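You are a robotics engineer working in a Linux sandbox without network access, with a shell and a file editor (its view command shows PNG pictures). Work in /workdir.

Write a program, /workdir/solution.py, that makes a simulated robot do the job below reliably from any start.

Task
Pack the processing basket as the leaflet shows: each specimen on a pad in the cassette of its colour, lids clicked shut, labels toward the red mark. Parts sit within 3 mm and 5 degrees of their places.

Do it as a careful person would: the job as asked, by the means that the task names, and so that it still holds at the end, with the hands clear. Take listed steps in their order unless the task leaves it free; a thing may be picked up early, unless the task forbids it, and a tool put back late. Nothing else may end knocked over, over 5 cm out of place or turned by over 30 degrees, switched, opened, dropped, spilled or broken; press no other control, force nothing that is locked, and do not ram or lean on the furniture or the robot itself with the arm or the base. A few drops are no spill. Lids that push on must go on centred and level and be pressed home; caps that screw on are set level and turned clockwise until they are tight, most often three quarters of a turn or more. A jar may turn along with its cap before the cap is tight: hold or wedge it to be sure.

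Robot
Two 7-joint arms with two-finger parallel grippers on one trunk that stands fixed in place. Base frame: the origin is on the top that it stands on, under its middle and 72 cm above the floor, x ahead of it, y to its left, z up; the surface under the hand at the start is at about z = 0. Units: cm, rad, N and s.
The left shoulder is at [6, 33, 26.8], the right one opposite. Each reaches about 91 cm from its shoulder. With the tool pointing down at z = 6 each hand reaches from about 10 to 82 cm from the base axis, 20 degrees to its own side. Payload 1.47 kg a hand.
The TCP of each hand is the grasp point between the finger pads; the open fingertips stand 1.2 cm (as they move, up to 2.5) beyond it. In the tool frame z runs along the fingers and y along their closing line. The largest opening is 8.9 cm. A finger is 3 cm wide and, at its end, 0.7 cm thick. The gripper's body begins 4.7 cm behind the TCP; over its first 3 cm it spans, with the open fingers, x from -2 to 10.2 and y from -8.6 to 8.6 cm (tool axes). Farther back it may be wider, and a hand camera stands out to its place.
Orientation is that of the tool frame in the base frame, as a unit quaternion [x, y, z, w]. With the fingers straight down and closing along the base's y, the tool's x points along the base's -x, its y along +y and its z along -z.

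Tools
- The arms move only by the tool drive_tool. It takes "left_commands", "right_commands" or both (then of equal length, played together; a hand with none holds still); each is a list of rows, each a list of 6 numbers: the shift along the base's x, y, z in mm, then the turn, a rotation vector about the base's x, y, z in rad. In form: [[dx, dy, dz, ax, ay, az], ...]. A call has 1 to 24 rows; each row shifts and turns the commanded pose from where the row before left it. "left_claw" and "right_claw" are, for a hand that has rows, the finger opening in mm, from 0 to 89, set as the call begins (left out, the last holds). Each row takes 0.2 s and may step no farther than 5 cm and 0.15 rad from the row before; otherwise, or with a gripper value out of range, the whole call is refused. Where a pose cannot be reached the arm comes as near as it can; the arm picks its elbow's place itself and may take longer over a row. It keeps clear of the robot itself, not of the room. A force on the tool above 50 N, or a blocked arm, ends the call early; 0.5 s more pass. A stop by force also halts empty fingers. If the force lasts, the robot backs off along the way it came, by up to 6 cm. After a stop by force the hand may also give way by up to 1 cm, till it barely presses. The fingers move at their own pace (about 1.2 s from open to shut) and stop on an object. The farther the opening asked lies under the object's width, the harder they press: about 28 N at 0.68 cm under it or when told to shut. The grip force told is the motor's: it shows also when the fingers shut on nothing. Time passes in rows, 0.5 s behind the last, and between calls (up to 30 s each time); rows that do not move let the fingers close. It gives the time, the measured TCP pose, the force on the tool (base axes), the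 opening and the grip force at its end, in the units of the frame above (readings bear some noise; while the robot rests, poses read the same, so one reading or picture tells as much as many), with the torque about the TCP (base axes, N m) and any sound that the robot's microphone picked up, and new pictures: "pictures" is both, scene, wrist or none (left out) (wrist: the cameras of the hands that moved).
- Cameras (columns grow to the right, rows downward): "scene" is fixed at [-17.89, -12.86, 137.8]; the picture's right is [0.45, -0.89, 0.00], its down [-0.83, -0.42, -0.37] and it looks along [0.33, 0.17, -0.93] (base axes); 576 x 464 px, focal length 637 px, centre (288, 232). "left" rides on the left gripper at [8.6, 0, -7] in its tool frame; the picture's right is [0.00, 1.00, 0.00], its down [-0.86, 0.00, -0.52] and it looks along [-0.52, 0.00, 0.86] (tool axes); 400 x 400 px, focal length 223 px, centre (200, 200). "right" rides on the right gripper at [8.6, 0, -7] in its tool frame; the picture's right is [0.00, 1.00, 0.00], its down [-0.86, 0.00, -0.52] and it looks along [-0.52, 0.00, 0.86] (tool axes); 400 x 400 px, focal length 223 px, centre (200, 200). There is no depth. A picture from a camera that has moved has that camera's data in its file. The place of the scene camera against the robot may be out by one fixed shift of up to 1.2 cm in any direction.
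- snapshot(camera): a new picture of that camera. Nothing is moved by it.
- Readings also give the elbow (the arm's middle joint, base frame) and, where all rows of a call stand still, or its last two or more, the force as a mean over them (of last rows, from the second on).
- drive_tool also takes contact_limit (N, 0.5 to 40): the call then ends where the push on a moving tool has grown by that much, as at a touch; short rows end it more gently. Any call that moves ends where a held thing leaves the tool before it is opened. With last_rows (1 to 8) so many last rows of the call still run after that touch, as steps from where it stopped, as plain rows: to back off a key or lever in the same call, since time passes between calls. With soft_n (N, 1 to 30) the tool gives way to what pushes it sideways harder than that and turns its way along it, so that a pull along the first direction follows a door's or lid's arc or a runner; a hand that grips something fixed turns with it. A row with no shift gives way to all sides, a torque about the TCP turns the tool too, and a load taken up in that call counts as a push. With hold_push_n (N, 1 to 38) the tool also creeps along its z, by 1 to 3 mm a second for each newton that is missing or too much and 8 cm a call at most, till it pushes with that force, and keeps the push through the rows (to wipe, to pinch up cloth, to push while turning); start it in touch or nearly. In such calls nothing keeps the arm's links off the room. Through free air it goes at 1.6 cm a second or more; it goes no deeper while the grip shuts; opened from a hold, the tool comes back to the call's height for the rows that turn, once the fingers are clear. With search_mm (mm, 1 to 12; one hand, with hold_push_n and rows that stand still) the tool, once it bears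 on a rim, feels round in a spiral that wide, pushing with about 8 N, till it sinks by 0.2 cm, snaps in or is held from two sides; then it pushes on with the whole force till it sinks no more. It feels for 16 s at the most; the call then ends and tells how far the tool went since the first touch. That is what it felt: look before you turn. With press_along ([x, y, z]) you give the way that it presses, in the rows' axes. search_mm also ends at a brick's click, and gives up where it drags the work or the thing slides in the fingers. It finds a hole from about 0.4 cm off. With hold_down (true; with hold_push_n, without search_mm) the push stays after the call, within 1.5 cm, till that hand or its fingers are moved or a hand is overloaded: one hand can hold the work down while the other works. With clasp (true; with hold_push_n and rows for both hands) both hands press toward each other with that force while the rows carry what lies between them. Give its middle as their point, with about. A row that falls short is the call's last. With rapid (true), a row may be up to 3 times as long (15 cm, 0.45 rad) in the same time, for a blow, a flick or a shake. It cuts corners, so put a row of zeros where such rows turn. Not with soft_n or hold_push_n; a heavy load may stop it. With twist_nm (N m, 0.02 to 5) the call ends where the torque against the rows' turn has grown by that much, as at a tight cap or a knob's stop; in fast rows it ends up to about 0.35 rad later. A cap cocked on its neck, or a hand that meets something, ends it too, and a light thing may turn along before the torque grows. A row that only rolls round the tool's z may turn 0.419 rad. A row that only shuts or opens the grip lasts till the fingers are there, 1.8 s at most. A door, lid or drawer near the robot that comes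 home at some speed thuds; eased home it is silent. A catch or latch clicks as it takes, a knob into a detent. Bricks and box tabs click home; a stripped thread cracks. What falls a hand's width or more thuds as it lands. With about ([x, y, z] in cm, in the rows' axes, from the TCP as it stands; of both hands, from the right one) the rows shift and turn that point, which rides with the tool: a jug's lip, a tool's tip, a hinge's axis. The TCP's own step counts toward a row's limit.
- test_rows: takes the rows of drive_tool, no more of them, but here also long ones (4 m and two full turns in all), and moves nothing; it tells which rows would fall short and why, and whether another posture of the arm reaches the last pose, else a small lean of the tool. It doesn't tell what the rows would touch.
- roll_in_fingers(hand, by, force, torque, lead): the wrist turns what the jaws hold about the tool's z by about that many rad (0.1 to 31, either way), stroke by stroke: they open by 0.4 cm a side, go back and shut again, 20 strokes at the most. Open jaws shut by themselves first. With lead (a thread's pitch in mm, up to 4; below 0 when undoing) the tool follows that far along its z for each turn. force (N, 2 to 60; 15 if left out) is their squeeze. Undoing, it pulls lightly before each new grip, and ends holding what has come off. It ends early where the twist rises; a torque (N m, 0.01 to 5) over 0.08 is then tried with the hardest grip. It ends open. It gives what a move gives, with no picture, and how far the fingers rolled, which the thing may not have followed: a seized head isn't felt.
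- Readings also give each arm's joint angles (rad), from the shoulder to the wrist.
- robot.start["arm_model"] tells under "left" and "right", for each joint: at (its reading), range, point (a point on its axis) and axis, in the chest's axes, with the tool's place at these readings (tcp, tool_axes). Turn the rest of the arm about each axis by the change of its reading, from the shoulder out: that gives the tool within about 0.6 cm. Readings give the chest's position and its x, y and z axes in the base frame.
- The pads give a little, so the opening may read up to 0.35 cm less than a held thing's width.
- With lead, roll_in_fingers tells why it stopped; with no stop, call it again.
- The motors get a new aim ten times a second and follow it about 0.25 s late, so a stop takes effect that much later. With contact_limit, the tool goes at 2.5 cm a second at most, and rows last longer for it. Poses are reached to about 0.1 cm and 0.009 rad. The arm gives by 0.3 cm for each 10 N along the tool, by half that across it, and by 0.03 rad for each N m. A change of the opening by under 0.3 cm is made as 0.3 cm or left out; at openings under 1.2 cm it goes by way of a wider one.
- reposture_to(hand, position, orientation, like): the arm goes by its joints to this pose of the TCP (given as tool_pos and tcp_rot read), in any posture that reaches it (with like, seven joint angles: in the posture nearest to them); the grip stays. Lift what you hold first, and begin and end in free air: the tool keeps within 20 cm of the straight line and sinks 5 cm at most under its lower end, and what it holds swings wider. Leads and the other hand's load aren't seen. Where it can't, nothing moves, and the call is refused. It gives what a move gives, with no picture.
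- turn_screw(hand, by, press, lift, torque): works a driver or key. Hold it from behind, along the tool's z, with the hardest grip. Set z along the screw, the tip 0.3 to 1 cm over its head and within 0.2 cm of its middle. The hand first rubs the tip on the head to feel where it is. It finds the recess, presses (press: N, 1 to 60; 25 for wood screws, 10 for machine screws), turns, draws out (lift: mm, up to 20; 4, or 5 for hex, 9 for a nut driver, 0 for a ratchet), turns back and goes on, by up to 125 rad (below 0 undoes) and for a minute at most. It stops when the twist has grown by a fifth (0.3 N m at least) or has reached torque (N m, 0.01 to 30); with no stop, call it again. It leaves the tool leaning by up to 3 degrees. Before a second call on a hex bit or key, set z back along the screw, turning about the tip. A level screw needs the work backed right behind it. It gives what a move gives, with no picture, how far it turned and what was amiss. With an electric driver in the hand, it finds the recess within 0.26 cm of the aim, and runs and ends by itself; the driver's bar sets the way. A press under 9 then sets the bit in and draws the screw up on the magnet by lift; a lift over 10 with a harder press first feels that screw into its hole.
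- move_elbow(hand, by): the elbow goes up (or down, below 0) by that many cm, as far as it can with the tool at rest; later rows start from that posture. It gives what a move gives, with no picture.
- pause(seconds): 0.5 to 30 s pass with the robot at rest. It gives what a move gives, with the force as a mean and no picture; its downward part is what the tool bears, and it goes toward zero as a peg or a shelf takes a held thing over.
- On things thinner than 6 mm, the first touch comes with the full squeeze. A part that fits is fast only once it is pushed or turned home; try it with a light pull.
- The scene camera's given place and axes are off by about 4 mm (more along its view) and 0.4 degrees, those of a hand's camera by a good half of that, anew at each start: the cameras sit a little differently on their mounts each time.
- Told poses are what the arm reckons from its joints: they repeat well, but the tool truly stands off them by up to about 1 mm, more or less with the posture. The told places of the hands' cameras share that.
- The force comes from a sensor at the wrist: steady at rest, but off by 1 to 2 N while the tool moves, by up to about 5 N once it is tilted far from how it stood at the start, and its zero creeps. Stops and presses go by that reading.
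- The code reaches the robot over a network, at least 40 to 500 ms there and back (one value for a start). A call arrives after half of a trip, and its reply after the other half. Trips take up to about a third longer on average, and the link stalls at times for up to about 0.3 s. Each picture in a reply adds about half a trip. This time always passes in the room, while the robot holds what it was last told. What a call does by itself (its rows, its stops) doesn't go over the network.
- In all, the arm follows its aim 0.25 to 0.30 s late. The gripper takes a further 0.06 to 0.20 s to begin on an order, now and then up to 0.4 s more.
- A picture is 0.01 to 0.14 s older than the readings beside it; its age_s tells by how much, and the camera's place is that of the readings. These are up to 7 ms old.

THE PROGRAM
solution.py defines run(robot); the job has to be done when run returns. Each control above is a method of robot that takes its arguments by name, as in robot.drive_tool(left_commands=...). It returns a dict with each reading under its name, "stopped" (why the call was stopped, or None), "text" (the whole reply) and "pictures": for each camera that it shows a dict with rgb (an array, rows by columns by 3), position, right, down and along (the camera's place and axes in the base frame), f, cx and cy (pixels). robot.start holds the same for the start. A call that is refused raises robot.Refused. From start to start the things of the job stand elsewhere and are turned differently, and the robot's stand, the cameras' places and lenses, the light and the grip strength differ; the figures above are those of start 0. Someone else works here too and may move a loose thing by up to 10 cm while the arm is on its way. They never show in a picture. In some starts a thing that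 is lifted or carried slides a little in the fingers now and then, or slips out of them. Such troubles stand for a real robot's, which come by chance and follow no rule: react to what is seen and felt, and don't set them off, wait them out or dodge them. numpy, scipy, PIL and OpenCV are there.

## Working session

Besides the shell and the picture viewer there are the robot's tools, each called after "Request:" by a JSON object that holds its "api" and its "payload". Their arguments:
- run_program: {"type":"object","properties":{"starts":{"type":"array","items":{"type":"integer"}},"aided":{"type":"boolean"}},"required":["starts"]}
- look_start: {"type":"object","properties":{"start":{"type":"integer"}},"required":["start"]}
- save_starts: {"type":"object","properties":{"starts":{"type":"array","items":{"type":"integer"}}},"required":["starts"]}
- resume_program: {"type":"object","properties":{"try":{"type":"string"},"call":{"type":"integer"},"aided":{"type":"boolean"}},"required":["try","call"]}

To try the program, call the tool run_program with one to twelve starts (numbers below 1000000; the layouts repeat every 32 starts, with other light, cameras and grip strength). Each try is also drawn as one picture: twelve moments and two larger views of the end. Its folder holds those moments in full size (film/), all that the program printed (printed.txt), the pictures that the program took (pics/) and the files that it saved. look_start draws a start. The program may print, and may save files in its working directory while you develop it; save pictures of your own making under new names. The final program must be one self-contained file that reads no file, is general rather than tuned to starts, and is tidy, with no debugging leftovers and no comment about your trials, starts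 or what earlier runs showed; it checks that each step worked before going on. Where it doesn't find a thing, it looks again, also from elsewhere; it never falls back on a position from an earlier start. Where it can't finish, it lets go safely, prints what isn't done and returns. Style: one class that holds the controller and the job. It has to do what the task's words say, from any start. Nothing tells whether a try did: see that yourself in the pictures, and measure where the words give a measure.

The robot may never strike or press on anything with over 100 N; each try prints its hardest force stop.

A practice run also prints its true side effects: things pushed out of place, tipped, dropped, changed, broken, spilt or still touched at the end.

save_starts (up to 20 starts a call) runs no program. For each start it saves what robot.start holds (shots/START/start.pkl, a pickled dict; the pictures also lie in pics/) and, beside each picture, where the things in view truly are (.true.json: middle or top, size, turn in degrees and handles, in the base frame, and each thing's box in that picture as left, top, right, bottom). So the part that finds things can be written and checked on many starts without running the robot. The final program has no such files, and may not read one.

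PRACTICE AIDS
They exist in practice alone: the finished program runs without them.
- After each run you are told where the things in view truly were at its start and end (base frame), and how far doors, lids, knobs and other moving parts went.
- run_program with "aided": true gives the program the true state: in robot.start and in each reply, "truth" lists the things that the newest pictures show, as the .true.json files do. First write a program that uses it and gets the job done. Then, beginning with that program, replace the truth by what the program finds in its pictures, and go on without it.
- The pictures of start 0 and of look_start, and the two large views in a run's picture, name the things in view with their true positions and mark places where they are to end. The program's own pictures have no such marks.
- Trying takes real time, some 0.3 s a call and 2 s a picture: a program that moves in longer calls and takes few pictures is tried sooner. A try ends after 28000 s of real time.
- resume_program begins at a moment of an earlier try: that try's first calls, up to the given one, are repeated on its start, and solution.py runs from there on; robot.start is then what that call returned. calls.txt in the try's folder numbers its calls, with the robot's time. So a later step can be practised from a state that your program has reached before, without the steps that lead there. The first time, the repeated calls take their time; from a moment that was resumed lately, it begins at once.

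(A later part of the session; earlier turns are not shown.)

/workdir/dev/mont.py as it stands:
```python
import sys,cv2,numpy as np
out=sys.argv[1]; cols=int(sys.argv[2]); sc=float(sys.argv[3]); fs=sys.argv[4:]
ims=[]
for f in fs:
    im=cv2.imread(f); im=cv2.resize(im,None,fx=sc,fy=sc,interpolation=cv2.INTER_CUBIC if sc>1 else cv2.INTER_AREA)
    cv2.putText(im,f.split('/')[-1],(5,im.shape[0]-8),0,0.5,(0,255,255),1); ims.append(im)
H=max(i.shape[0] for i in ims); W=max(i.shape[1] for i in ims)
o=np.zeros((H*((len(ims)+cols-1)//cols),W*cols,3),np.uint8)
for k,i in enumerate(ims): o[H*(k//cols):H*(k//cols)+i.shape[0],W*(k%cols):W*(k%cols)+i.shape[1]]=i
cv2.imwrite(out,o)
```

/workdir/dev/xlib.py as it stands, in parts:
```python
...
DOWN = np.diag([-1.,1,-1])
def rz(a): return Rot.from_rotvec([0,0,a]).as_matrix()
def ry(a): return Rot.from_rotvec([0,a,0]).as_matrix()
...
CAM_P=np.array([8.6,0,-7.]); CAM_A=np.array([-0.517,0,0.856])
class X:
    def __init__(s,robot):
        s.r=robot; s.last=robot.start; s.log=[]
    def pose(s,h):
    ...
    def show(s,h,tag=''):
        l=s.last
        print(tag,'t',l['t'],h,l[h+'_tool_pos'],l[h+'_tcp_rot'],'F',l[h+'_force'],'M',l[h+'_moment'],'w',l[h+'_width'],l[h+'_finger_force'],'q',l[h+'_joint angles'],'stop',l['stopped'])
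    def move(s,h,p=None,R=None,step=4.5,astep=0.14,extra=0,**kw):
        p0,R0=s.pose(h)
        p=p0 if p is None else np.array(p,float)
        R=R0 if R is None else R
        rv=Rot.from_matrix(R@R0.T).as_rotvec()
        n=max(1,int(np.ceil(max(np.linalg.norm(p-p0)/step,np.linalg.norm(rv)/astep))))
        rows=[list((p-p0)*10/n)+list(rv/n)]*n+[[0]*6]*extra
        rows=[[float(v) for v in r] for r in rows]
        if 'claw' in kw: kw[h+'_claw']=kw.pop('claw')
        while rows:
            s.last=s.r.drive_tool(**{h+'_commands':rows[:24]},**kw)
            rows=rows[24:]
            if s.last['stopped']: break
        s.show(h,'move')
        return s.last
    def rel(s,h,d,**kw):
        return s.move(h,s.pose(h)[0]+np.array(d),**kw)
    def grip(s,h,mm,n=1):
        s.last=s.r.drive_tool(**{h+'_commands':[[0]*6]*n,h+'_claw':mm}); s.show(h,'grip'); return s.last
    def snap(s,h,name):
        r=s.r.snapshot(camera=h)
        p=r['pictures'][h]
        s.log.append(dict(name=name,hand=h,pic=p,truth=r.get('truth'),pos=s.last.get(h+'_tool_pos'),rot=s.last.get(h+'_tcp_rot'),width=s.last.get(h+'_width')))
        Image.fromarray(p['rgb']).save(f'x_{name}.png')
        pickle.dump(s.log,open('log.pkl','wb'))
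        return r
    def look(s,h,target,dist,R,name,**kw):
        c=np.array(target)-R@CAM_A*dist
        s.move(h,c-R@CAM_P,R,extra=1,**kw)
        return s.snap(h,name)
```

```bash
cd /workdir; cat > dev/geo.py <<'EOF'
import pickle,numpy as np,cv2
from scipy.spatial.transform import Rotation as Rot
from scipy.optimize import least_squares
def load(run): return {l['name']:l for l in pickle.load(open(run+'/log.pkl','rb'))}
def proj(p,P):
    d=P-p['position']; z=d@p['along']
    return np.stack([p['cx']+p['f']*(d@p['right'])/z, p['cy']+p['f']*(d@p['down'])/z],-1)
def back(p,uv,z):
    uv=np.asarray(uv,float)
    r=p['along']+((uv[...,0]-p['cx'])/p['f'])[...,None]*p['right']+((uv[...,1]-p['cy'])/p['f'])[...,None]*p['down']
    return p['position']+r*((z-p['position'][2])/r[...,2])[...,None]
def rect(p,c,yaw,z,hx,hy,S=60,off=0.5):
    xs=np.arange(-hx,hx,1/S); ys=np.arange(hy,-hy,-1/S)
    X,Y=np.meshgrid(xs,ys); ca,sa=np.cos(yaw),np.sin(yaw)
    P=np.stack([c[0]+ca*X-sa*Y,c[1]+sa*X+ca*Y,np.full_like(X,z)],-1)
    uv=(proj(p,P)-off).astype('f4')
    return cv2.remap(p['rgb'],uv[...,0],uv[...,1],cv2.INTER_CUBIC)
def holes(rgb):
    g=rgb.astype('f4').mean(2)
    bg=cv2.morphologyEx(g,cv2.MORPH_CLOSE,np.ones((13,13)))
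    d=1-g/np.maximum(bg,1)
    n,lab,st,_=cv2.connectedComponentsWithStats((d>0.35).astype('u1'))
    out=[]
    for i in range(1,n):
        x,y,w,h,a=st[i]
        if 6<a<110 and w<13 and h<13 and x>2 and y>2 and x+w<397 and y+h<397:
            W=np.clip(d[y-1:y+h+1,x-1:x+w+1]-0.1,0,1); yy,xx=np.mgrid[y-1:y+h+1,x-1:x+w+1]
            out.append(((W*xx).sum()/W.sum()+.5,(W*yy).sum()/W.sum()+.5,a))
    return np.array(out)
EOF
cat > /tmp/a.py <<'EOF'
import sys; sys.path.insert(0,'dev')
from geo import *
L=load('runs/004_start0')
np.set_printoptions(precision=3,suppress=True,linewidth=160)
for n in ['cover_b','tier_a','tier_b','yellow_a']:
    l=L[n];p=l['pic']
    R=Rot.from_quat(l['rot']).as_matrix()
    print(n,R.T@(p['position']-l['pos']),R.T@p['along'],R.T@p['right'],p['f'],p['cx'])
    H=holes(p['rgb']); P=back(p,H[:,:2],0.6)[:,:2]-[32.8,37.9]
    a=np.radians(-91); Q=P@np.array([[np.cos(a),-np.sin(a)],[np.sin(a),np.cos(a)]])
    m=(abs(Q[:,0])<9)&(abs(Q[:,1])<3.6)
    Q=Q[m];H=H[m]
    if n=='cover_b':
        print(np.sort(Q[abs(Q[:,1]+2.7)<.4],0).T); print(np.sort(Q[abs(Q[:,0]-8.1)<.4],0).T)
    c=Q.mean(0)
    i=np.round((abs(Q[:,0])-1.8)/0.9); j=np.round(Q[:,1]/0.9)
    M=np.stack([np.sign(Q[:,0])*(1.8+0.9*i),0.9*j],1)
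    Hm,inl=cv2.findHomography(M,H[:,:2],cv2.RANSAC,1.0)
    e=cv2.perspectiveTransform(M[None],Hm)[0]-H[:,:2]; inl=inl[:,0]>0
    print(len(M),inl.sum(),e[inl].std(0))
EOF
python3 /tmp/a.py
```

```text
cover_b [ 8.504 -0.078 -7.044] [-0.517 -0.001  0.856] [-0.     1.     0.001] 222.9 200.0
[[-8.466 -7.519 -6.562 -5.609 -4.661 -3.709 -2.765 -1.811  1.791  2.742  3.689  4.64   5.588  6.543  7.486  8.434]
 [-2.761 -2.757 -2.751 -2.748 -2.747 -2.747 -2.745 -2.745 -2.743 -2.737 -2.737 -2.732 -2.731 -2.73  -2.729 -2.729]]
[[ 8.412  8.416  8.422  8.426  8.43   8.431  8.434]
 [-2.729 -1.768 -0.824  0.116  1.064  2.006  2.954]]
107 85 [0.384 0.174]
tier_a [ 8.522 -0.107 -7.053] [-0.517 -0.     0.856] [0. 1. 0.] 222.9 200.0
109 103 [0.458 0.093]
tier_b [ 8.488 -0.057 -7.011] [-0.517  0.001  0.856] [ 0.     1.    -0.001] 222.9 200.0
62 48 [0.355 0.135]
yellow_a [ 8.526 -0.064 -7.   ] [-0.517 -0.     0.856] [0.001 1.    0.001] 222.9 200.0
54 54 [0.049 0.091]
```

```bash
cd /workdir; cat > /tmp/a.py <<'EOF'
import sys; sys.path.insert(0,'dev')
from geo import *
L=load('runs/004_start0')
np.set_printoptions(precision=3,suppress=True,linewidth=160)
def corr(p,c):
    A=np.stack([p['right'],p['down'],p['along']],1)
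    U,_,V=np.linalg.svd(A);A=U@V
    B=A@Rot.from_rotvec(c[3:6]).as_matrix()
    q=dict(p); q.update(position=p['position']+A@c[:3],right=B[:,0],down=B[:,1],along=B[:,2],f=p['f']*(1+c[6]))
    return q
objs={'cover':([32.8,37.9,-91],0.6,['cover_b','tier_a','tier_b','yellow_a','yellow_b','green_a']),'tier':([43.1,37.8,-91],0.6,['tier_a','tier_b']),'basket':([27.5,13.2,-102],1.0,['basket_a'])}
obs=[]
for k,(o,(pose,z,names)) in enumerate(objs.items()):
  for n in names:
    p=L[n]['pic']
    H=holes(p['rgb']); P=back(p,H[:,:2],z)[:,:2]-pose[:2]
    a=np.radians(pose[2]); Q=P@np.array([[np.cos(a),-np.sin(a)],[np.sin(a),np.cos(a)]])
    m=(abs(Q[:,0])<8.9)&(abs(Q[:,1])<3.3)&(abs(Q[:,0])>1.4)
    Q=Q[m];H=H[m]
    for it in range(3):
        i=np.round((abs(Q[:,0])-1.8)/0.95); j=np.round(Q[:,1]/0.95)
        M=np.stack([np.sign(Q[:,0])*(1.8+0.95*i),0.95*j],1); sh=np.median(Q-M,0); Q=Q-sh
    Hm,inl=cv2.findHomography(M,H[:,:2],cv2.RANSAC,0.4)
    e=cv2.perspectiveTransform(M[None],Hm)[0]-H[:,:2]; inl=inl[:,0]>0
    print(o,n,len(M),inl.sum(),e[inl].std(0))
    obs.append((k,n,np.sign(Q[inl,0]),i[inl],j[inl],H[inl,:2]))
def res(v):
    c=v[:7]; g=v[7:10]; r=[]
    for k,n,s,i,j,uv in obs:
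        x,y,a,z=v[10+4*k:14+4*k]
        mx=s*(g[0]+g[1]*i); my=g[2]*j
        P=np.stack([x+np.cos(a)*mx-np.sin(a)*my,y+np.sin(a)*mx+np.cos(a)*my,z+0*mx],1)
        r.append((proj(corr(L[n]['pic'],c),P)-uv).ravel())
    r.append(c[:3]/0.25*.3); r.append(c[3:6]/0.005*.3); r.append([c[6]/0.01*.3])
    return np.concatenate(r)
v0=np.r_[np.zeros(7),1.8,.95,.95,np.concatenate([[p[0],p[1],np.radians(p[2]),z] for p,z,_ in objs.values()])]
s=least_squares(res,v0,loss='soft_l1',f_scale=0.3)
print(s.x[:7],s.x[7:10]); o=s.x[10:].reshape(-1,4).copy(); o[:,2]*=180/np.pi; print(o, s.fun.std())
k=0
for ob in obs:
    r=s.fun[k:k+2*len(ob[2])].reshape(-1,2); k+=2*len(ob[2]); print(ob[1],r.mean(0),r.std(0))
EOF
python3 /tmp/a.py
```

```text
cover cover_b 106 106 [0.047 0.093]
cover tier_a 107 107 [0.098 0.091]
cover tier_b 62 62 [0.027 0.088]
cover yellow_a 54 54 [0.049 0.093]
cover yellow_b 54 53 [0.047 0.089]
cover green_a 84 77 [0.073 0.083]
tier tier_a 107 106 [0.058 0.067]
tier tier_b 109 106 [0.059 0.109]
basket basket_a 106 105 [0.061 0.046]
[ 0.25   0.079 -0.238 -0.001  0.     0.002 -0.002] [1.801 0.95  0.95 ]
[[  32.864   38.16   -90.978    0.863]
 [  43.169   37.981  -91.016    0.86 ]
 [  27.544   13.471 -102.437    1.852]] 0.16434020898698729
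cover_b [-0.114  0.112] [0.113 0.119]
tier_a [ 0.181 -0.072] [0.105 0.1  ]
tier_b [-0.179 -0.065] [0.107 0.092]
yellow_a [0.337 0.153] [0.152 0.138]
yellow_b [-0.067 -0.143] [0.077 0.109]
green_a [-0.046  0.043] [0.109 0.182]
tier_a [ 0.187 -0.027] [0.072 0.068]
tier_b [-0.173  0.024] [0.083 0.116]
basket_a [-0.001 -0.   ] [0.067 0.047]
```

```bash
cd /workdir/dev; python3 - <<'EOF'
s=open('xlib.py').read()
s=s.replace("r=s.r.snapshot(camera=h)","r=s.r.snapshot(camera=h)\n        s.last={**s.last,**r}")
s=s.replace("        s.show(h,'move')\n","        if s.last['stopped'] or s.verbose: s.show(h,'move')\n")
s=s.replace("s.log=[]","s.log=[]; s.verbose=False")
s=s.replace("s.move(h,c-R@CAM_P,R,extra=1,**kw)","s.move(h,c-R@CAM_P,R,extra=2,**kw)")
s+='''    def truth(s,name):
        return [t for t in s.last['truth'] if name in t['name']]
'''
open('xlib.py','w').write(s)
EOF
cat > e2.py <<'EOF'
d2=np.radians
def run(robot):
    x=X(robot)
    x.move('right',[30,-45,28])
    x.move('left',[42,4,12],DOWN)
    for w in (88,53,44,20,0):
        x.grip('left',w)
        x.move('left',[42,4,3.4],DOWN,extra=2); x.show('left','before')
        x.rel('left',[0,0,-2.6],step=0.11,contact_limit=3)
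        x.last=robot.pause(seconds=0.5); x.show('left','rest')
        x.move('left',[42,4,5],DOWN)
        if w in (53,0): x.snap('left',f'fing_{w}')
    x.grip('left',88)
    x.move('left',[35,8,16],DOWN)
    r=x.snap('left','b0'); print(r.keys()); print(r['text'])
    time.sleep(0.1)
    for k,a in enumerate((0,-60,-120,-180)):
        x.look('left',[24,6.6,2],20,rz(d2(a))@ry(d2(10))@DOWN,f'basket_{k}'); x.show('left')
    b=x.truth('processing')[0]; print(b)
    c=b['centre'][:2]
    x.look('left',c+[3],19,rz(d2(b['yaw']-90))@ry(d2(-30))@DOWN,'basket_side'); x.show('left')
    x.look('left',c+[3],17,rz(d2(b['yaw']-90+35))@ry(d2(-15))@DOWN,'basket_side2'); x.show('left')
    x.move('left',[28,20,18],rz(d2(-90))@DOWN)
    x.look('left',[33,38,2],19,rz(d2(-90))@ry(d2(-15))@DOWN,'cover_side'); x.show('left')
    x.look('left',[32.2,47.7,1],14,rz(d2(-90))@ry(d2(-25))@DOWN,'cass_side'); x.show('left')
    x.look('left',[32.2,47.7,1],13.5,rz(d2(-135))@ry(d2(-5))@DOWN,'cass_1')
    x.look('left',[32.2,47.7,1],13.5,rz(d2(-180))@ry(d2(-5))@DOWN,'cass_2')
    x.look('left',[32.2,47.7,1],14.5,rz(d2(-90))@ry(d2(20))@DOWN,'cass_3')
    x.look('left',[32.2,47.7,1],13.5,rz(d2(-30))@ry(d2(-5))@DOWN,'cass_4')
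    x.look('left',[42.7,33.2,2],17,rz(d2(-30))@ry(d2(-5))@DOWN,'tier_4')
    x.move('left',[30,45,28],DOWN)
    x.move('right',[30,-40,20],rz(d2(90))@DOWN); x.show('right')
    x.look('right',[33,-35,1],14,rz(d2(90))@ry(d2(-35))@DOWN,'lid_side'); x.show('right')
    x.look('right',[24,-35,1],14,rz(d2(90))@ry(d2(-35))@DOWN,'pad_side'); x.show('right')
    x.move('right',[30,-40,20],rz(d2(90))@DOWN)
    for k,a in enumerate((180,90,0)):
        x.look('right',[33,-23,1],16,rz(d2(a))@ry(d2(10))@DOWN,f'lid_{k}'); x.show('right')
    x.move('right',[30,-40,20],DOWN)
EOF
cat xlib.py e2.py > ../solution.py
```

```text
(no output)
```

Request:
{"api": "run_program", "payload": {"starts": [7], "aided": true}}

```text
start 7: the program ran to its end; ended at 103 s after 73 calls; force stops 0; side effects: none; picture: runs/005_start7/film.png
truly, at the start (base frame, cm): processing basket middle [23.6, 6.6, 3.9], turned -105.0 degrees; upper tier middle [42.7, 33.2, 1.7], turned -90.0 degrees; large cassette middle [32.2, 47.7, 1.3], turned -90.0 degrees; biopsy pad middle [20.9, -11.1, 1.3], turned -90.0 degrees; inked specimen middle [28.8, -27.0, 1.3], turned -90.0 degrees; large cassette middle [22.0, 28.2, 1.3], turned -90.0 degrees; biopsy pad middle [21.0, -19.1, 1.3], turned -90.0 degrees; inked specimen middle [28.7, -11.0, 1.3], turned -90.0 degrees; large cassette middle [21.9, 47.2, 1.3], turned -90.0 degrees; biopsy pad middle [21.0, -27.1, 1.3], turned -90.0 degrees; inked specimen middle [28.8, -35.0, 1.3], turned -90.0 degrees; large cassette middle [21.9, 37.7, 1.3], turned -90.0 degrees; biopsy pad middle [21.0, -35.1, 1.3], turned -90.0 degrees; inked specimen middle [28.8, -19.0, 1.3], turned -90.0 degrees; basket cover middle [32.4, 33.2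, 1.8], turned -90.0 degrees; cassette lid middle [37.0, -11.0, 1.4], turned -90.0 degrees
truly, at the end (base frame, cm): processing basket middle [23.6, 6.6, 3.9], turned -105.0 degrees; upper tier middle [42.7, 33.2, 1.7], turned -90.0 degrees; large cassette middle [32.2, 47.7, 1.3], turned -90.0 degrees; biopsy pad middle [20.9, -11.1, 1.3], turned -90.0 degrees; inked specimen middle [28.8, -27.0, 1.3], turned -90.0 degrees; large cassette middle [22.0, 28.2, 1.3], turned -90.0 degrees; biopsy pad middle [21.0, -19.1, 1.3], turned -90.0 degrees; inked specimen middle [28.7, -11.0, 1.3], turned -90.0 degrees; large cassette middle [21.9, 47.2, 1.3], turned -90.0 degrees; biopsy pad middle [21.0, -27.1, 1.3], turned -90.0 degrees; inked specimen middle [28.8, -35.0, 1.3], turned -90.0 degrees; large cassette middle [21.9, 37.7, 1.3], turned -90.0 degrees; biopsy pad middle [21.0, -35.1, 1.3], turned -90.0 degrees; inked specimen middle [28.8, -19.0, 1.3], turned -90.0 degrees; basket cover middle [32.4, 33.2, 1.8], turned -90.0 degrees; cassette lid middle [37.0, -11.0, 1.4], turned -90.0 degrees
19] stop None
 t 60.5 left [24.12, 6.65, 12.24] [0.498, 0.863, 0.043, -0.077] F [0.3, 0.0, -0.2] M [0.01, 0.05, 0.01] w 8.86 0.0 q [1.611, -0.258, -0.632, 2.559, -0.188, 0.977, -3.06] stop None
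 t 63.9 left [23.81, 6.57, 12.25] [0.855, 0.511, 0.075, -0.044] F [0.1, 0.2, 0.2] M [-0.03, 0.01, 0.01] w 8.86 0.0 q [2.878, -2.021, -1.066, 2.487, -1.452, 2.4, -3.056] stop None
 t 65.4 left [23.83, 6.58, 12.27] [0.857, 0.508, 0.075, -0.043] F [0.6, 0.0, 0.1] M [0.01, 0.08, 0.01] w 8.86 0.0 q [2.878, -2.019, -1.066, 2.487, -1.454, 2.4, -3.063] stop None
{'name': 'processing basket', 'centre': [23.6, 6.6, 3.9], 'size': [19.8, 9.7, 7.7], 'yaw': -105.0, 'tilt': 0, 'foot_top_z': [0.0, 7.7]}
 t 67.0 left [23.74, 6.6, 12.36] [0.857, 0.508, 0.075, -0.043] F [0.1, 0.1, -0.2] M [0.0, 0.02, 0.0] w 8.86 0.2 q [2.88, -2.016, -1.063, 2.487, -1.449, 2.398, -3.06] stop None
 t 68.6 left [23.56, 6.55, 12.35] [0.86, 0.503, 0.075, -0.042] F [0.0, 0.1, -0.1] M [0.0, 0.0, 0.0] w 8.86 0.0 q [2.882, -2.014, -1.065, 2.491, -1.445, 2.396, -3.061] stop None
 t 71.9 left [28.5, 22.16, 17.39] [0.705, 0.709, -0.009, 0.008] F [-0.1, -0.4, -0.1] M [0.07, -0.02, 0.0] w 8.86 0.2 q [2.119, -2.019, -0.869, 2.674, -1.133, 2.253, -3.06] stop None
 t 73.4 left [28.51, 22.15, 17.4] [0.705, 0.71, -0.008, 0.008] F [0.1, 0.0, -0.4] M [0.02, 0.01, 0.0] w 8.86 0.1 q [2.121, -2.018, -0.871, 2.672, -1.133, 2.253, -3.058] stop None
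 t 89.0 right [29.95, -41.85, 23.07] [-0.478, 0.878, 0.0, -0.001] F [0.0, -0.3, 0.2] M [0.02, 0.01, 0.01] w 8.89 0.1 q [1.688, -2.018, -0.606, 2.482, -1.009, 2.492, -3.061] stop None
 t 90.1 right [29.95, -41.83, 23.06] [-0.478, 0.878, 0.0, -0.001] F [0.0, -0.2, 0.2] M [0.02, 0.01, 0.01] w 8.89 0.0 q [1.688, -2.018, -0.606, 2.482, -1.009, 2.492, -3.061] stop None
 t 91.7 right [29.93, -41.74, 22.97] [-0.478, 0.878, 0.0, -0.001] F [0.0, -0.3, 0.1] M [0.02, 0.01, 0.01] w 8.89 0.0 q [1.688, -2.019, -0.609, 2.487, -1.011, 2.492, -3.06] stop None
 t 94.3 right [29.89, -41.33, 23.07] [-0.489, 0.872, 0.002, -0.006] F [-0.1, -0.3, 0.0] M [0.02, -0.01, 0.01] w 8.89 0.0 q [1.7, -2.009, -0.613, 2.482, -0.998, 2.489, -3.065] stop None
 t 95.8 right [30.12, -39.53, 21.78] [-0.508, 0.861, -0.005, -0.011] F [0.0, -0.4, 0.2] M [0.03, 0.0, 0.01] w 8.89 0.1 q [1.724, -2.021, -0.654, 2.527, -1.021, 2.47, -3.06] stop None
 t 99.2 right [34.53, -23.0, 7.53] [0.002, 0.996, -0.003, -0.088] F [-0.1, -0.2, 0.1] M [0.02, 0.0, 0.01] w 8.89 0.0 q [1.843, -1.609, -1.386, 2.546, -1.269, 1.763, -1.857] stop None
```

```bash
cd /workdir; head -40 runs/005_start7/printed.txt | cut -c1-170
```

```text
grip t 5.7 left [42.03, 3.96, 12.03] [0.002, 1.0, 0.002, 0.001] F [-0.6, 0.4, 0.4] M [-0.05, -0.08, 0.0] w 8.89 0.1 q [0.616, 0.126, 0.065, 2.224, -0.016, 0.794, -2.454] 
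before t 7.3 left [41.98, 4.07, 3.4] [0.001, 1.0, 0.0, -0.001] F [-0.4, 0.3, 0.1] M [-0.04, -0.06, 0.0] w 8.89 0.0 q [0.606, 0.311, 0.07, 2.276, -0.037, 0.559, -2.44] sto
move t 12.7 left [42.08, 3.94, 1.42] [0.002, 1.0, -0.001, 0.0] F [-1.0, 1.2, 4.9] M [-0.01, 0.03, 0.0] w 8.29 2.5 q [0.604, 0.365, 0.07, 2.271, -0.047, 0.506, -2.433] sto
rest t 13.9 left [41.98, 4.03, 1.2] [0.002, 1.0, -0.001, 0.0] F [0.2, 0.1, 0.6] M [0.01, 0.05, 0.0] w 8.79 0.1 q [0.604, 0.367, 0.07, 2.278, -0.049, 0.497, -2.433] stop N
grip t 16.7 left [41.95, 4.01, 4.98] [-0.003, 1.0, -0.001, 0.0] F [-0.1, 0.2, 0.3] M [-0.03, -0.01, 0.0] w 5.32 0.0 q [0.592, 0.272, 0.084, 2.274, -0.037, 0.595, -2.431] 
before t 18.1 left [42.08, 4.0, 3.4] [0.002, 1.0, 0.0, -0.002] F [0.0, -0.2, 0.2] M [0.04, -0.01, 0.0] w 5.32 0.1 q [0.588, 0.314, 0.086, 2.271, -0.045, 0.562, -2.436] st
move t 21.6 left [42.09, 3.97, 2.2] [0.002, 1.0, 0.0, -0.002] F [0.1, 0.2, 0.4] M [0.02, 0.0, 0.01] w 5.32 0.1 q [0.588, 0.346, 0.086, 2.269, -0.052, 0.531, -2.429] stop 
rest t 22.9 left [42.09, 3.96, 2.2] [0.002, 1.0, 0.0, -0.002] F [0.3, -0.1, 0.5] M [0.04, 0.02, 0.01] w 5.32 0.0 q [0.588, 0.346, 0.086, 2.269, -0.052, 0.531, -2.429] sto
grip t 25.7 left [41.97, 4.03, 4.93] [-0.003, 1.0, 0.001, 0.002] F [-0.1, 0.4, -0.3] M [-0.06, -0.03, 0.0] w 4.41 0.0 q [0.585, 0.272, 0.093, 2.274, -0.051, 0.593, -2.419
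before t 27.2 left [42.0, 4.0, 3.52] [0.002, 1.0, 0.0, -0.002] F [-0.1, -0.1, 0.1] M [0.02, -0.01, 0.01] w 4.41 0.0 q [0.579, 0.311, 0.096, 2.272, -0.051, 0.564, -2.431] 
move t 30.5 left [41.97, 3.94, 2.33] [0.002, 1.0, 0.0, -0.002] F [0.3, -0.1, 0.3] M [0.02, 0.01, 0.01] w 4.41 0.1 q [0.579, 0.34, 0.096, 2.272, -0.059, 0.532, -2.424] sto
rest t 31.8 left [41.97, 3.94, 2.33] [0.002, 1.0, 0.0, -0.002] F [0.5, 0.2, 0.4] M [-0.02, 0.04, 0.01] w 4.41 0.2 q [0.579, 0.34, 0.096, 2.272, -0.059, 0.532, -2.424] sto
grip t 34.5 left [41.99, 4.02, 4.97] [-0.002, 1.0, 0.001, 0.002] F [0.0, 0.0, 0.2] M [0.02, -0.01, 0.0] w 1.99 0.1 q [0.574, 0.272, 0.103, 2.274, -0.056, 0.593, -2.417] s
before t 36.0 left [42.03, 4.05, 3.4] [0.002, 1.0, 0.0, -0.003] F [0.3, 0.0, 0.1] M [0.02, 0.04, 0.0] w 1.99 0.0 q [0.567, 0.314, 0.106, 2.271, -0.058, 0.562, -2.429] sto
move t 38.9 left [42.04, 4.03, 2.49] [0.002, 1.0, 0.0, -0.002] F [0.2, 0.1, 0.6] M [0.01, 0.03, 0.0] w 1.99 0.1 q [0.567, 0.339, 0.105, 2.271, -0.063, 0.539, -2.424] stop
rest t 40.2 left [42.04, 4.02, 2.49] [0.002, 1.0, 0.0, -0.002] F [0.3, 0.1, 0.2] M [0.01, 0.04, 0.0] w 1.99 0.0 q [0.569, 0.339, 0.105, 2.271, -0.063, 0.539, -2.424] stop
grip t 42.8 left [41.97, 4.03, 5.0] [-0.003, 1.0, -0.003, 0.002] F [-0.3, 0.1, -0.1] M [0.0, -0.04, 0.0] w 0.0 20.2 q [0.56, 0.269, 0.117, 2.279, -0.051, 0.588, -2.423] s
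before t 44.3 left [41.98, 3.96, 3.38] [0.002, 1.0, 0.002, 0.0] F [0.0, -0.1, 0.0] M [0.03, 0.0, 0.01] w 0.0 20.2 q [0.564, 0.316, 0.113, 2.271, -0.07, 0.562, -2.414] sto
move t 47.4 left [42.03, 4.02, 2.4] [0.002, 1.0, 0.002, 0.0] F [-0.1, -0.3, 0.2] M [0.05, 0.01, 0.0] w 0.0 20.1 q [0.562, 0.34, 0.112, 2.272, -0.077, 0.536, -2.41] stop s
rest t 48.7 left [42.03, 4.02, 2.4] [0.002, 1.0, 0.002, 0.0] F [0.3, -0.2, 0.1] M [0.05, 0.04, 0.0] w 0.0 19.9 q [0.562, 0.34, 0.112, 2.272, -0.077, 0.536, -2.41] stop No
grip t 52.8 left [41.99, 3.99, 4.95] [0.0, 1.0, -0.002, 0.0] F [-0.2, -0.2, 0.1] M [0.04, -0.04, -0.01] w 8.86 0.2 q [0.548, 0.274, 0.127, 2.272, -0.058, 0.595, -2.423] s
dict_keys(['stopped', 'text', 'taken', 'truth', 'pictures'])
taken
 t 57.1 left [24.03, 6.52, 12.25] [0.0, 0.996, 0.002, -0.087] F [0.0, -0.4, -0.1] M [0.07, 0.0, -0.01] w 8.86 0.0 q [0.667, -0.264, 0.229, 2.618, 0.244, 0.909, -2.419] st
 t 60.5 left [24.12, 6.65, 12.24] [0.498, 0.863, 0.043, -0.077] F [0.3, 0.0, -0.2] M [0.01, 0.05, 0.01] w 8.86 0.0 q [1.611, -0.258, -0.632, 2.559, -0.188, 0.977, -3.06] 
 t 63.9 left [23.81, 6.57, 12.25] [0.855, 0.511, 0.075, -0.044] F [0.1, 0.2, 0.2] M [-0.03, 0.01, 0.01] w 8.86 0.0 q [2.878, -2.021, -1.066, 2.487, -1.452, 2.4, -3.056] s
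 t 65.4 left [23.83, 6.58, 12.27] [0.857, 0.508, 0.075, -0.043] F [0.6, 0.0, 0.1] M [0.01, 0.08, 0.01] w 8.86 0.0 q [2.878, -2.019, -1.066, 2.487, -1.454, 2.4, -3.063] st
{'name': 'processing basket', 'centre': [23.6, 6.6, 3.9], 'size': [19.8, 9.7, 7.7], 'yaw': -105.0, 'tilt': 0, 'foot_top_z': [0.0, 7.7]}
 t 67.0 left [23.74, 6.6, 12.36] [0.857, 0.508, 0.075, -0.043] F [0.1, 0.1, -0.2] M [0.0, 0.02, 0.0] w 8.86 0.2 q [2.88, -2.016, -1.063, 2.487, -1.449, 2.398, -3.06] stop
 t 68.6 left [23.56, 6.55, 12.35] [0.86, 0.503, 0.075, -0.042] F [0.0, 0.1, -0.1] M [0.0, 0.0, 0.0] w 8.86 0.0 q [2.882, -2.014, -1.065, 2.491, -1.445, 2.396, -3.061] sto
 t 71.9 left [28.5, 22.16, 17.39] [0.705, 0.709, -0.009, 0.008] F [-0.1, -0.4, -0.1] M [0.07, -0.02, 0.0] w 8.86 0.2 q [2.119, -2.019, -0.869, 2.674, -1.133, 2.253, -3.06
 t 73.4 left [28.51, 22.15, 17.4] [0.705, 0.71, -0.008, 0.008] F [0.1, 0.0, -0.4] M [0.02, 0.01, 0.0] w 8.86 0.1 q [2.121, -2.018, -0.871, 2.672, -1.133, 2.253, -3.058] s
 t 89.0 right [29.95, -41.85, 23.07] [-0.478, 0.878, 0.0, -0.001] F [0.0, -0.3, 0.2] M [0.02, 0.01, 0.01] w 8.89 0.1 q [1.688, -2.018, -0.606, 2.482, -1.009, 2.492, -3.06
 t 90.1 right [29.95, -41.83, 23.06] [-0.478, 0.878, 0.0, -0.001] F [0.0, -0.2, 0.2] M [0.02, 0.01, 0.01] w 8.89 0.0 q [1.688, -2.018, -0.606, 2.482, -1.009, 2.492, -3.06
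 t 91.7 right [29.93, -41.74, 22.97] [-0.478, 0.878, 0.0, -0.001] F [0.0, -0.3, 0.1] M [0.02, 0.01, 0.01] w 8.89 0.0 q [1.688, -2.019, -0.609, 2.487, -1.011, 2.492, -3.06
 t 94.3 right [29.89, -41.33, 23.07] [-0.489, 0.872, 0.002, -0.006] F [-0.1, -0.3, 0.0] M [0.02, -0.01, 0.01] w 8.89 0.0 q [1.7, -2.009, -0.613, 2.482, -0.998, 2.489, -3.
 t 95.8 right [30.12, -39.53, 21.78] [-0.508, 0.861, -0.005, -0.011] F [0.0, -0.4, 0.2] M [0.03, 0.0, 0.01] w 8.89 0.1 q [1.724, -2.021, -0.654, 2.527, -1.021, 2.47, -3.0
 t 99.2 right [34.53, -23.0, 7.53] [0.002, 0.996, -0.003, -0.088] F [-0.1, -0.2, 0.1] M [0.02, 0.0, 0.01] w 8.89 0.0 q [1.843, -1.609, -1.386, 2.546, -1.269, 1.763, -1.85
```

```bash
cd /workdir/dev; cat > e3.py <<'EOF'
d2=np.radians
def T(x,h,tag,pts):
    p0,R0=x.pose(h); rows=[]
    for p,da in pts:
        rows.append([float(v) for v in (np.array(p)-p0)*10]+[0,0,float(d2(da))]); p0=np.array(p,float)
    t=time.time(); r=x.r.test_rows(**{h+'_commands':rows})
    print(tag,{k:v for k,v in r.items() if k not in('truth','pictures')})
def run(robot):
    x=X(robot)
    x.move('right',[30,-45,28]); x.move('left',[35,20,20],DOWN); x.show('left')
    T(x,'left','post',[([20,0,10],0),([12,0,4],0),([6,0,4],0),([2,0,4],0)])
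    T(x,'left','post+90',[([20,0,10],90),([0,16,4],0),([0,12,4],0),([0,8,4],0)])
    for a in (0,90,180,270):
        T(x,'left',f'near{a}',[([35,20,12],a),([30,33,12],0),([22,33,12],0),([22,33,3.5],0),([20,33,3.5],0),([18,33,3.5],0),([17,33,3.5],0)])
    x.move('left',[35,10,8],rz(d2(90))@DOWN,extra=2); x.show('left')
    for d in ([0,0,0],[0,0,0],[.3,0,0],[.3,0,0],[.3,0,0],[.3,0,0],[-.3,0,0],[-.3,0,0],[-.3,0,0],[-.3,0,0],[0,.3,0],[0,.3,0],[0,.3,0],[0,-.3,0],[0,-.3,0],[0,-.3,0],[0,0,-5],[0,0,-5],[0,0,-5],[0,0,5],[0,0,0]):
        x.last=robot.drive_tool(left_commands=[d+[0,0,0]]); l=x.last
        print(d,l['t'],l['left_tool_pos'],l['left_tcp_rot'],l['left_joint angles'])
    for p,a in (([35,10,12],180),([22,33,12],180),([18.5,33,10],180),([18.5,33,10],0)):
        try:
            x.last=robot.reposture_to(hand='left',position=p,orientation=[float(v) for v in Rot.from_matrix(rz(d2(a))@DOWN).as_quat()])
            x.show('left','repost'); print([l for l in x.last['text'].split('\n') if not l.startswith(('right_','left_','chest'))], x.last['left_elbow'])
            if p[0]<25:
                x.snap('scene',f'rep{p[0]}_{a}')
                x.rel('left',[0,0,3.8-p[2]+2]); x.show('left'); x.move('left',p)
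        except robot.Refused as e: print('refused',e)
EOF
cat xlib.py e3.py > ../solution.py
```

```text
(no output)
```

Request:
{"api": "run_program", "payload": {"starts": [7]}}

```text
start 7: the program ran to its end; ended at 49 s after 40 calls; force stops 0; side effects: none; picture: runs/006_start7/film.png
truly, at the start (base frame, cm): processing basket middle [23.6, 6.6, 3.9], turned -105.0 degrees; upper tier middle [42.7, 33.2, 1.7], turned -90.0 degrees; large cassette middle [32.2, 47.7, 1.3], turned -90.0 degrees; biopsy pad middle [20.9, -11.1, 1.3], turned -90.0 degrees; inked specimen middle [28.8, -27.0, 1.3], turned -90.0 degrees; large cassette middle [22.0, 28.2, 1.3], turned -90.0 degrees; biopsy pad middle [21.0, -19.1, 1.3], turned -90.0 degrees; inked specimen middle [28.7, -11.0, 1.3], turned -90.0 degrees; large cassette middle [21.9, 47.2, 1.3], turned -90.0 degrees; biopsy pad middle [21.0, -27.1, 1.3], turned -90.0 degrees; inked specimen middle [28.8, -35.0, 1.3], turned -90.0 degrees; large cassette middle [21.9, 37.7, 1.3], turned -90.0 degrees; biopsy pad middle [21.0, -35.1, 1.3], turned -90.0 degrees; inked specimen middle [28.8, -19.0, 1.3], turned -90.0 degrees; basket cover middle [32.4, 33.2, 1.8], turned -90.0 degrees; cassette lid middle [37.0, -11.0, 1.4], turned -90.0 degrees
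truly, at the end (base frame, cm): processing basket middle [23.6, 6.6, 3.9], turned -105.0 degrees; upper tier middle [42.7, 33.2, 1.7], turned -90.0 degrees; biopsy pad middle [20.9, -11.1, 1.3], turned -90.0 degrees; inked specimen middle [28.8, -27.0, 1.3], turned -90.0 degrees; large cassette middle [22.0, 28.2, 1.3], turned -90.0 degrees; biopsy pad middle [21.0, -19.1, 1.3], turned -90.0 degrees; inked specimen middle [28.7, -11.0, 1.3], turned -90.0 degrees; biopsy pad middle [21.0, -27.1, 1.3], turned -90.0 degrees; inked specimen middle [28.8, -35.0, 1.3], turned -90.0 degrees; large cassette middle [21.9, 37.7, 1.3], turned -90.0 degrees; biopsy pad middle [21.0, -35.1, 1.3], turned -90.0 degrees; inked specimen middle [28.8, -19.0, 1.3], turned -90.0 degrees; basket cover middle [32.4, 33.2, 1.8], turned -90.0 degrees; cassette lid middle [37.0, -11.0, 1.4], turned -90.0 degrees; cassette lid middle [37.1, -19.0, 1.4], turned -90.0 degrees; cassette lid middle [37.1, -27.0, 1.4], turned -90.0 degrees
061, 0.274, 2.592, 0.019, 0.611, -0.909]
[0, 0.3, 0] 21.9 [34.99, 9.95, 8.01] [0.708, -0.707, -0.001, -0.003] [0.403, -0.061, 0.274, 2.592, 0.019, 0.611, -0.909]
[0, 0.3, 0] 22.9 [34.99, 9.95, 8.01] [0.708, -0.707, -0.001, -0.003] [0.403, -0.061, 0.274, 2.592, 0.019, 0.611, -0.909]
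[0, 0.3, 0] 24.0 [34.98, 10.06, 8.01] [0.708, -0.707, -0.001, -0.003] [0.401, -0.063, 0.272, 2.594, 0.019, 0.609, -0.911]
[0, -0.3, 0] 25.1 [34.98, 10.05, 8.01] [0.708, -0.707, -0.001, -0.003] [0.403, -0.063, 0.272, 2.594, 0.019, 0.609, -0.911]
[0, -0.3, 0] 26.1 [34.99, 9.94, 8.0] [0.708, -0.707, -0.001, -0.003] [0.403, -0.061, 0.274, 2.592, 0.019, 0.611, -0.909]
[0, -0.3, 0] 27.2 [34.99, 9.95, 8.0] [0.708, -0.707, -0.001, -0.003] [0.403, -0.061, 0.274, 2.592, 0.019, 0.609, -0.909]
[0, 0, -5] 28.3 [35.02, 9.93, 7.53] [0.708, -0.707, -0.001, -0.003] [0.401, -0.045, 0.274, 2.594, 0.012, 0.593, -0.904]
[0, 0, -5] 29.3 [35.0, 9.94, 7.0] [0.708, -0.707, -0.001, -0.003] [0.401, -0.03, 0.274, 2.595, 0.005, 0.578, -0.899]
[0, 0, -5] 30.4 [35.05, 9.89, 6.53] [0.708, -0.707, -0.001, -0.003] [0.4, -0.014, 0.274, 2.599, -0.003, 0.559, -0.892]
[0, 0, 5] 31.5 [35.0, 9.94, 7.05] [0.708, -0.707, -0.001, -0.003] [0.401, -0.033, 0.274, 2.597, 0.005, 0.578, -0.899]
[0, 0, 0] 32.5 [35.01, 9.93, 7.04] [0.708, -0.707, -0.001, -0.003] [0.401, -0.031, 0.274, 2.597, 0.005, 0.578, -0.899]
repost t 35.2 left [34.99, 10.01, 11.98] [1.0, 0.0, 0.002, 0.0] F [-0.1, 0.3, 0.0] M [-0.03, -0.03, -0.01] w 8.89 0.1 q [0.312, -0.175, 0.363, 2.559, 0.087, 0.745, 0.606] stop None
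['t: 35.2', 'head pan, tilt: [0.087, 1.091]'] [5.2, 31.31, 56.49]
repost t 37.9 left [22.03, 33.01, 12.01] [1.0, 0.0, 0.0, -0.001] F [0.2, 0.0, -0.1] M [0.01, 0.03, 0.0] w 8.89 0.0 q [0.763, -1.627, -0.843, 3.096, -0.845, 1.658, 0.731] stop None
['t: 37.9', 'head pan, tilt: [0.087, 1.091]'] [-12.61, 56.2, 28.59]
 t 39.8 left [22.17, 33.01, 6.76] [1.0, 0.0, -0.001, 0.001] F [0.2, -0.1, 0.2] M [0.03, 0.03, 0.01] w 8.89 0.1 q [0.82, -2.018, -1.349, 3.161, -1.337, 2.012, 0.841] stop None
repost t 46.3 left [18.51, 33.03, 10.01] [1.0, 0.001, 0.001, 0.0] F [0.3, -0.1, -0.2] M [0.04, 0.03, 0.0] w 8.89 0.2 q [1.218, -0.808, -0.747, 2.965, 2.487, -0.941, -2.066] stop None
['t: 46.3', 'head pan, tilt: [0.087, 1.091]'] [2.99, 51.6, 49.8]
 t 47.9 left [18.47, 33.04, 8.72] [1.0, 0.001, 0.0, 0.0] F [0.1, -0.1, -0.1] M [0.03, 0.01, 0.01] w 8.89 0.1 q [1.232, -0.764, -0.78, 2.985, 2.457, -0.883, -2.051] stop None
refused it found no way there; nothing moved
```

```bash
cd /workdir; head -18 runs/006_start7/printed.txt | cut -c1-900; R=runs/006_start7; python3 dev/mont.py pics/m1.png 2 1.3 $R/x_rep22_180.png $R/x_rep18.5_180.png
```

```text
 t 4.8 left [34.99, 20.06, 19.98] [0.003, 1.0, 0.002, -0.001] F [0.0, -0.2, 0.2] M [0.03, 0.0, 0.0] w 8.89 0.1 q [0.529, -0.497, -0.099, 2.588, -0.056, 1.052, -2.677] stop None
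post {'stopped': None, 'text': "left hand would fall short: row 3, 4 (row 3: the arm would meet the robot's body; short by 6.1 cm and 0.0 rad; no clear posture reaches the last pose from here)", 'left hand would fall short': "row 3, 4 (row 3: the arm would meet the robot's body; short by 6.1 cm and 0.0 rad; no clear posture reaches the last pose from here)"}
post+90 {'stopped': None, 'text': "left hand would fall short: row 3, 4 (row 3: the arm would meet the robot's body; short by 0.9 cm and 0.0 rad; no clear posture reaches the last pose from here; it does with the tool turned by [0.0, -0.524, 0.0] rad about the base axes)", 'left hand would fall short': "row 3, 4 (row 3: the arm would meet the robot's body; short by 0.9 cm and 0.0 rad; no clear posture reaches the last pose from here; it does with the tool turned by [0.0, -0.524, 0.0] rad about the base axes)"}
near0 {'stopped': None, 'text': "left hand would fall short: row 3, 4, 5, 6, 7 (row 3: the arm would meet the robot's body; short by 1.8 cm and 0.0 rad; no clear posture reaches the last pose from here)", 'left hand would fall short': "row 3, 4, 5, 6, 7 (row 3: the arm would meet the robot's body; short by 1.8 cm and 0.0 rad; no clear posture reaches the last pose from here)"}
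near90 {'stopped': None, 'text': 'left hand would fall short: row 4, 5, 6, 7 (row 4: joint 2, 4 at its end (1 is at the shoulder); short by 3.1 cm and 0.0 rad; no clear posture reaches the last pose from here)', 'left hand would fall short': 'row 4, 5, 6, 7 (row 4: joint 2, 4 at its end (1 is at the shoulder); short by 3.1 cm and 0.0 rad; no clear posture reaches the last pose from here)'}
near180 {'stopped': None, 'text': 'left hand would fall short: row 4, 5, 6, 7 (row 4: joint 2, 4 at its end (1 is at the shoulder); short by 3.1 cm and 0.0 rad; no clear posture reaches the last pose from here; it does with the tool turned by [0.0, 0.262, 0.0] rad about the base axes)', 'left hand would fall short': 'row 4, 5, 6, 7 (row 4: joint 2, 4 at its end (1 is at the shoulder); short by 3.1 cm and 0.0 rad; no clear posture reaches the last pose from here; it does with the tool turned by [0.0, 0.262, 0.0] rad about the base axes)'}
near270 {'stopped': None, 'text': 'left hand would fall short: row 4, 5, 6, 7 (row 4: joint 2, 4 at its end (1 is at the shoulder); short by 3.2 cm and 0.0 rad; no clear posture reaches the last pose from here)', 'left hand would fall short': 'row 4, 5, 6, 7 (row 4: joint 2, 4 at its end (1 is at the shoulder); short by 3.2 cm and 0.0 rad; no clear posture reaches the last pose from here)'}
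 t 10.2 left [34.98, 9.95, 8.02] [0.708, -0.707, -0.001, -0.003] F [0.0, 0.2, 0.1] M [-0.04, 0.0, 0.01] w 8.89 0.1 q [0.403, -0.061, 0.274, 2.592, 0.019, 0.611, -0.909] stop None
[0, 0, 0] 11.3 [34.98, 9.96, 8.03] [0.708, -0.707, -0.001, -0.003] [0.403, -0.061, 0.274, 2.592, 0.019, 0.611, -0.909]
[0, 0, 0] 12.3 [34.98, 9.96, 8.03] [0.708, -0.707, -0.001, -0.003] [0.403, -0.061, 0.274, 2.592, 0.019, 0.611, -0.909]
[0.3, 0, 0] 13.4 [34.98, 9.96, 8.03] [0.708, -0.707, -0.001, -0.003] [0.403, -0.061, 0.274, 2.592, 0.019, 0.611, -0.909]
[0.3, 0, 0] 14.4 [35.1, 9.95, 8.02] [0.708, -0.707, -0.001, -0.003] [0.401, -0.059, 0.272, 2.588, 0.017, 0.611, -0.909]
[0.3, 0, 0] 15.5 [35.09, 9.95, 8.02] [0.708, -0.707, -0.001, -0.003] [0.401, -0.059, 0.272, 2.588, 0.017, 0.611, -0.909]
[0.3, 0, 0] 16.6 [35.09, 9.95, 8.02] [0.708, -0.707, -0.001, -0.003] [0.401, -0.059, 0.272, 2.588, 0.017, 0.611, -0.909]
[-0.3, 0, 0] 17.6 [35.09, 9.95, 8.02] [0.708, -0.707, -0.001, -0.003] [0.401, -0.059, 0.272, 2.588, 0.017, 0.611, -0.909]
[-0.3, 0, 0] 18.7 [35.09, 9.95, 8.02] [0.708, -0.707, -0.001, -0.003] [0.401, -0.059, 0.272, 2.588, 0.017, 0.611, -0.909]
[-0.3, 0, 0] 19.8 [35.09, 9.95, 8.02] [0.708, -0.707, -0.001, -0.003] [0.401, -0.059, 0.272, 2.588, 0.017, 0.611, -0.909]
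[-0.3, 0, 0] 20.8 [34.98, 9.94, 8.0] [0.708, -0.707, -0.001, -0.003] [0.403, -0.061, 0.274, 2.592, 0.019, 0.611, -0.909]
```

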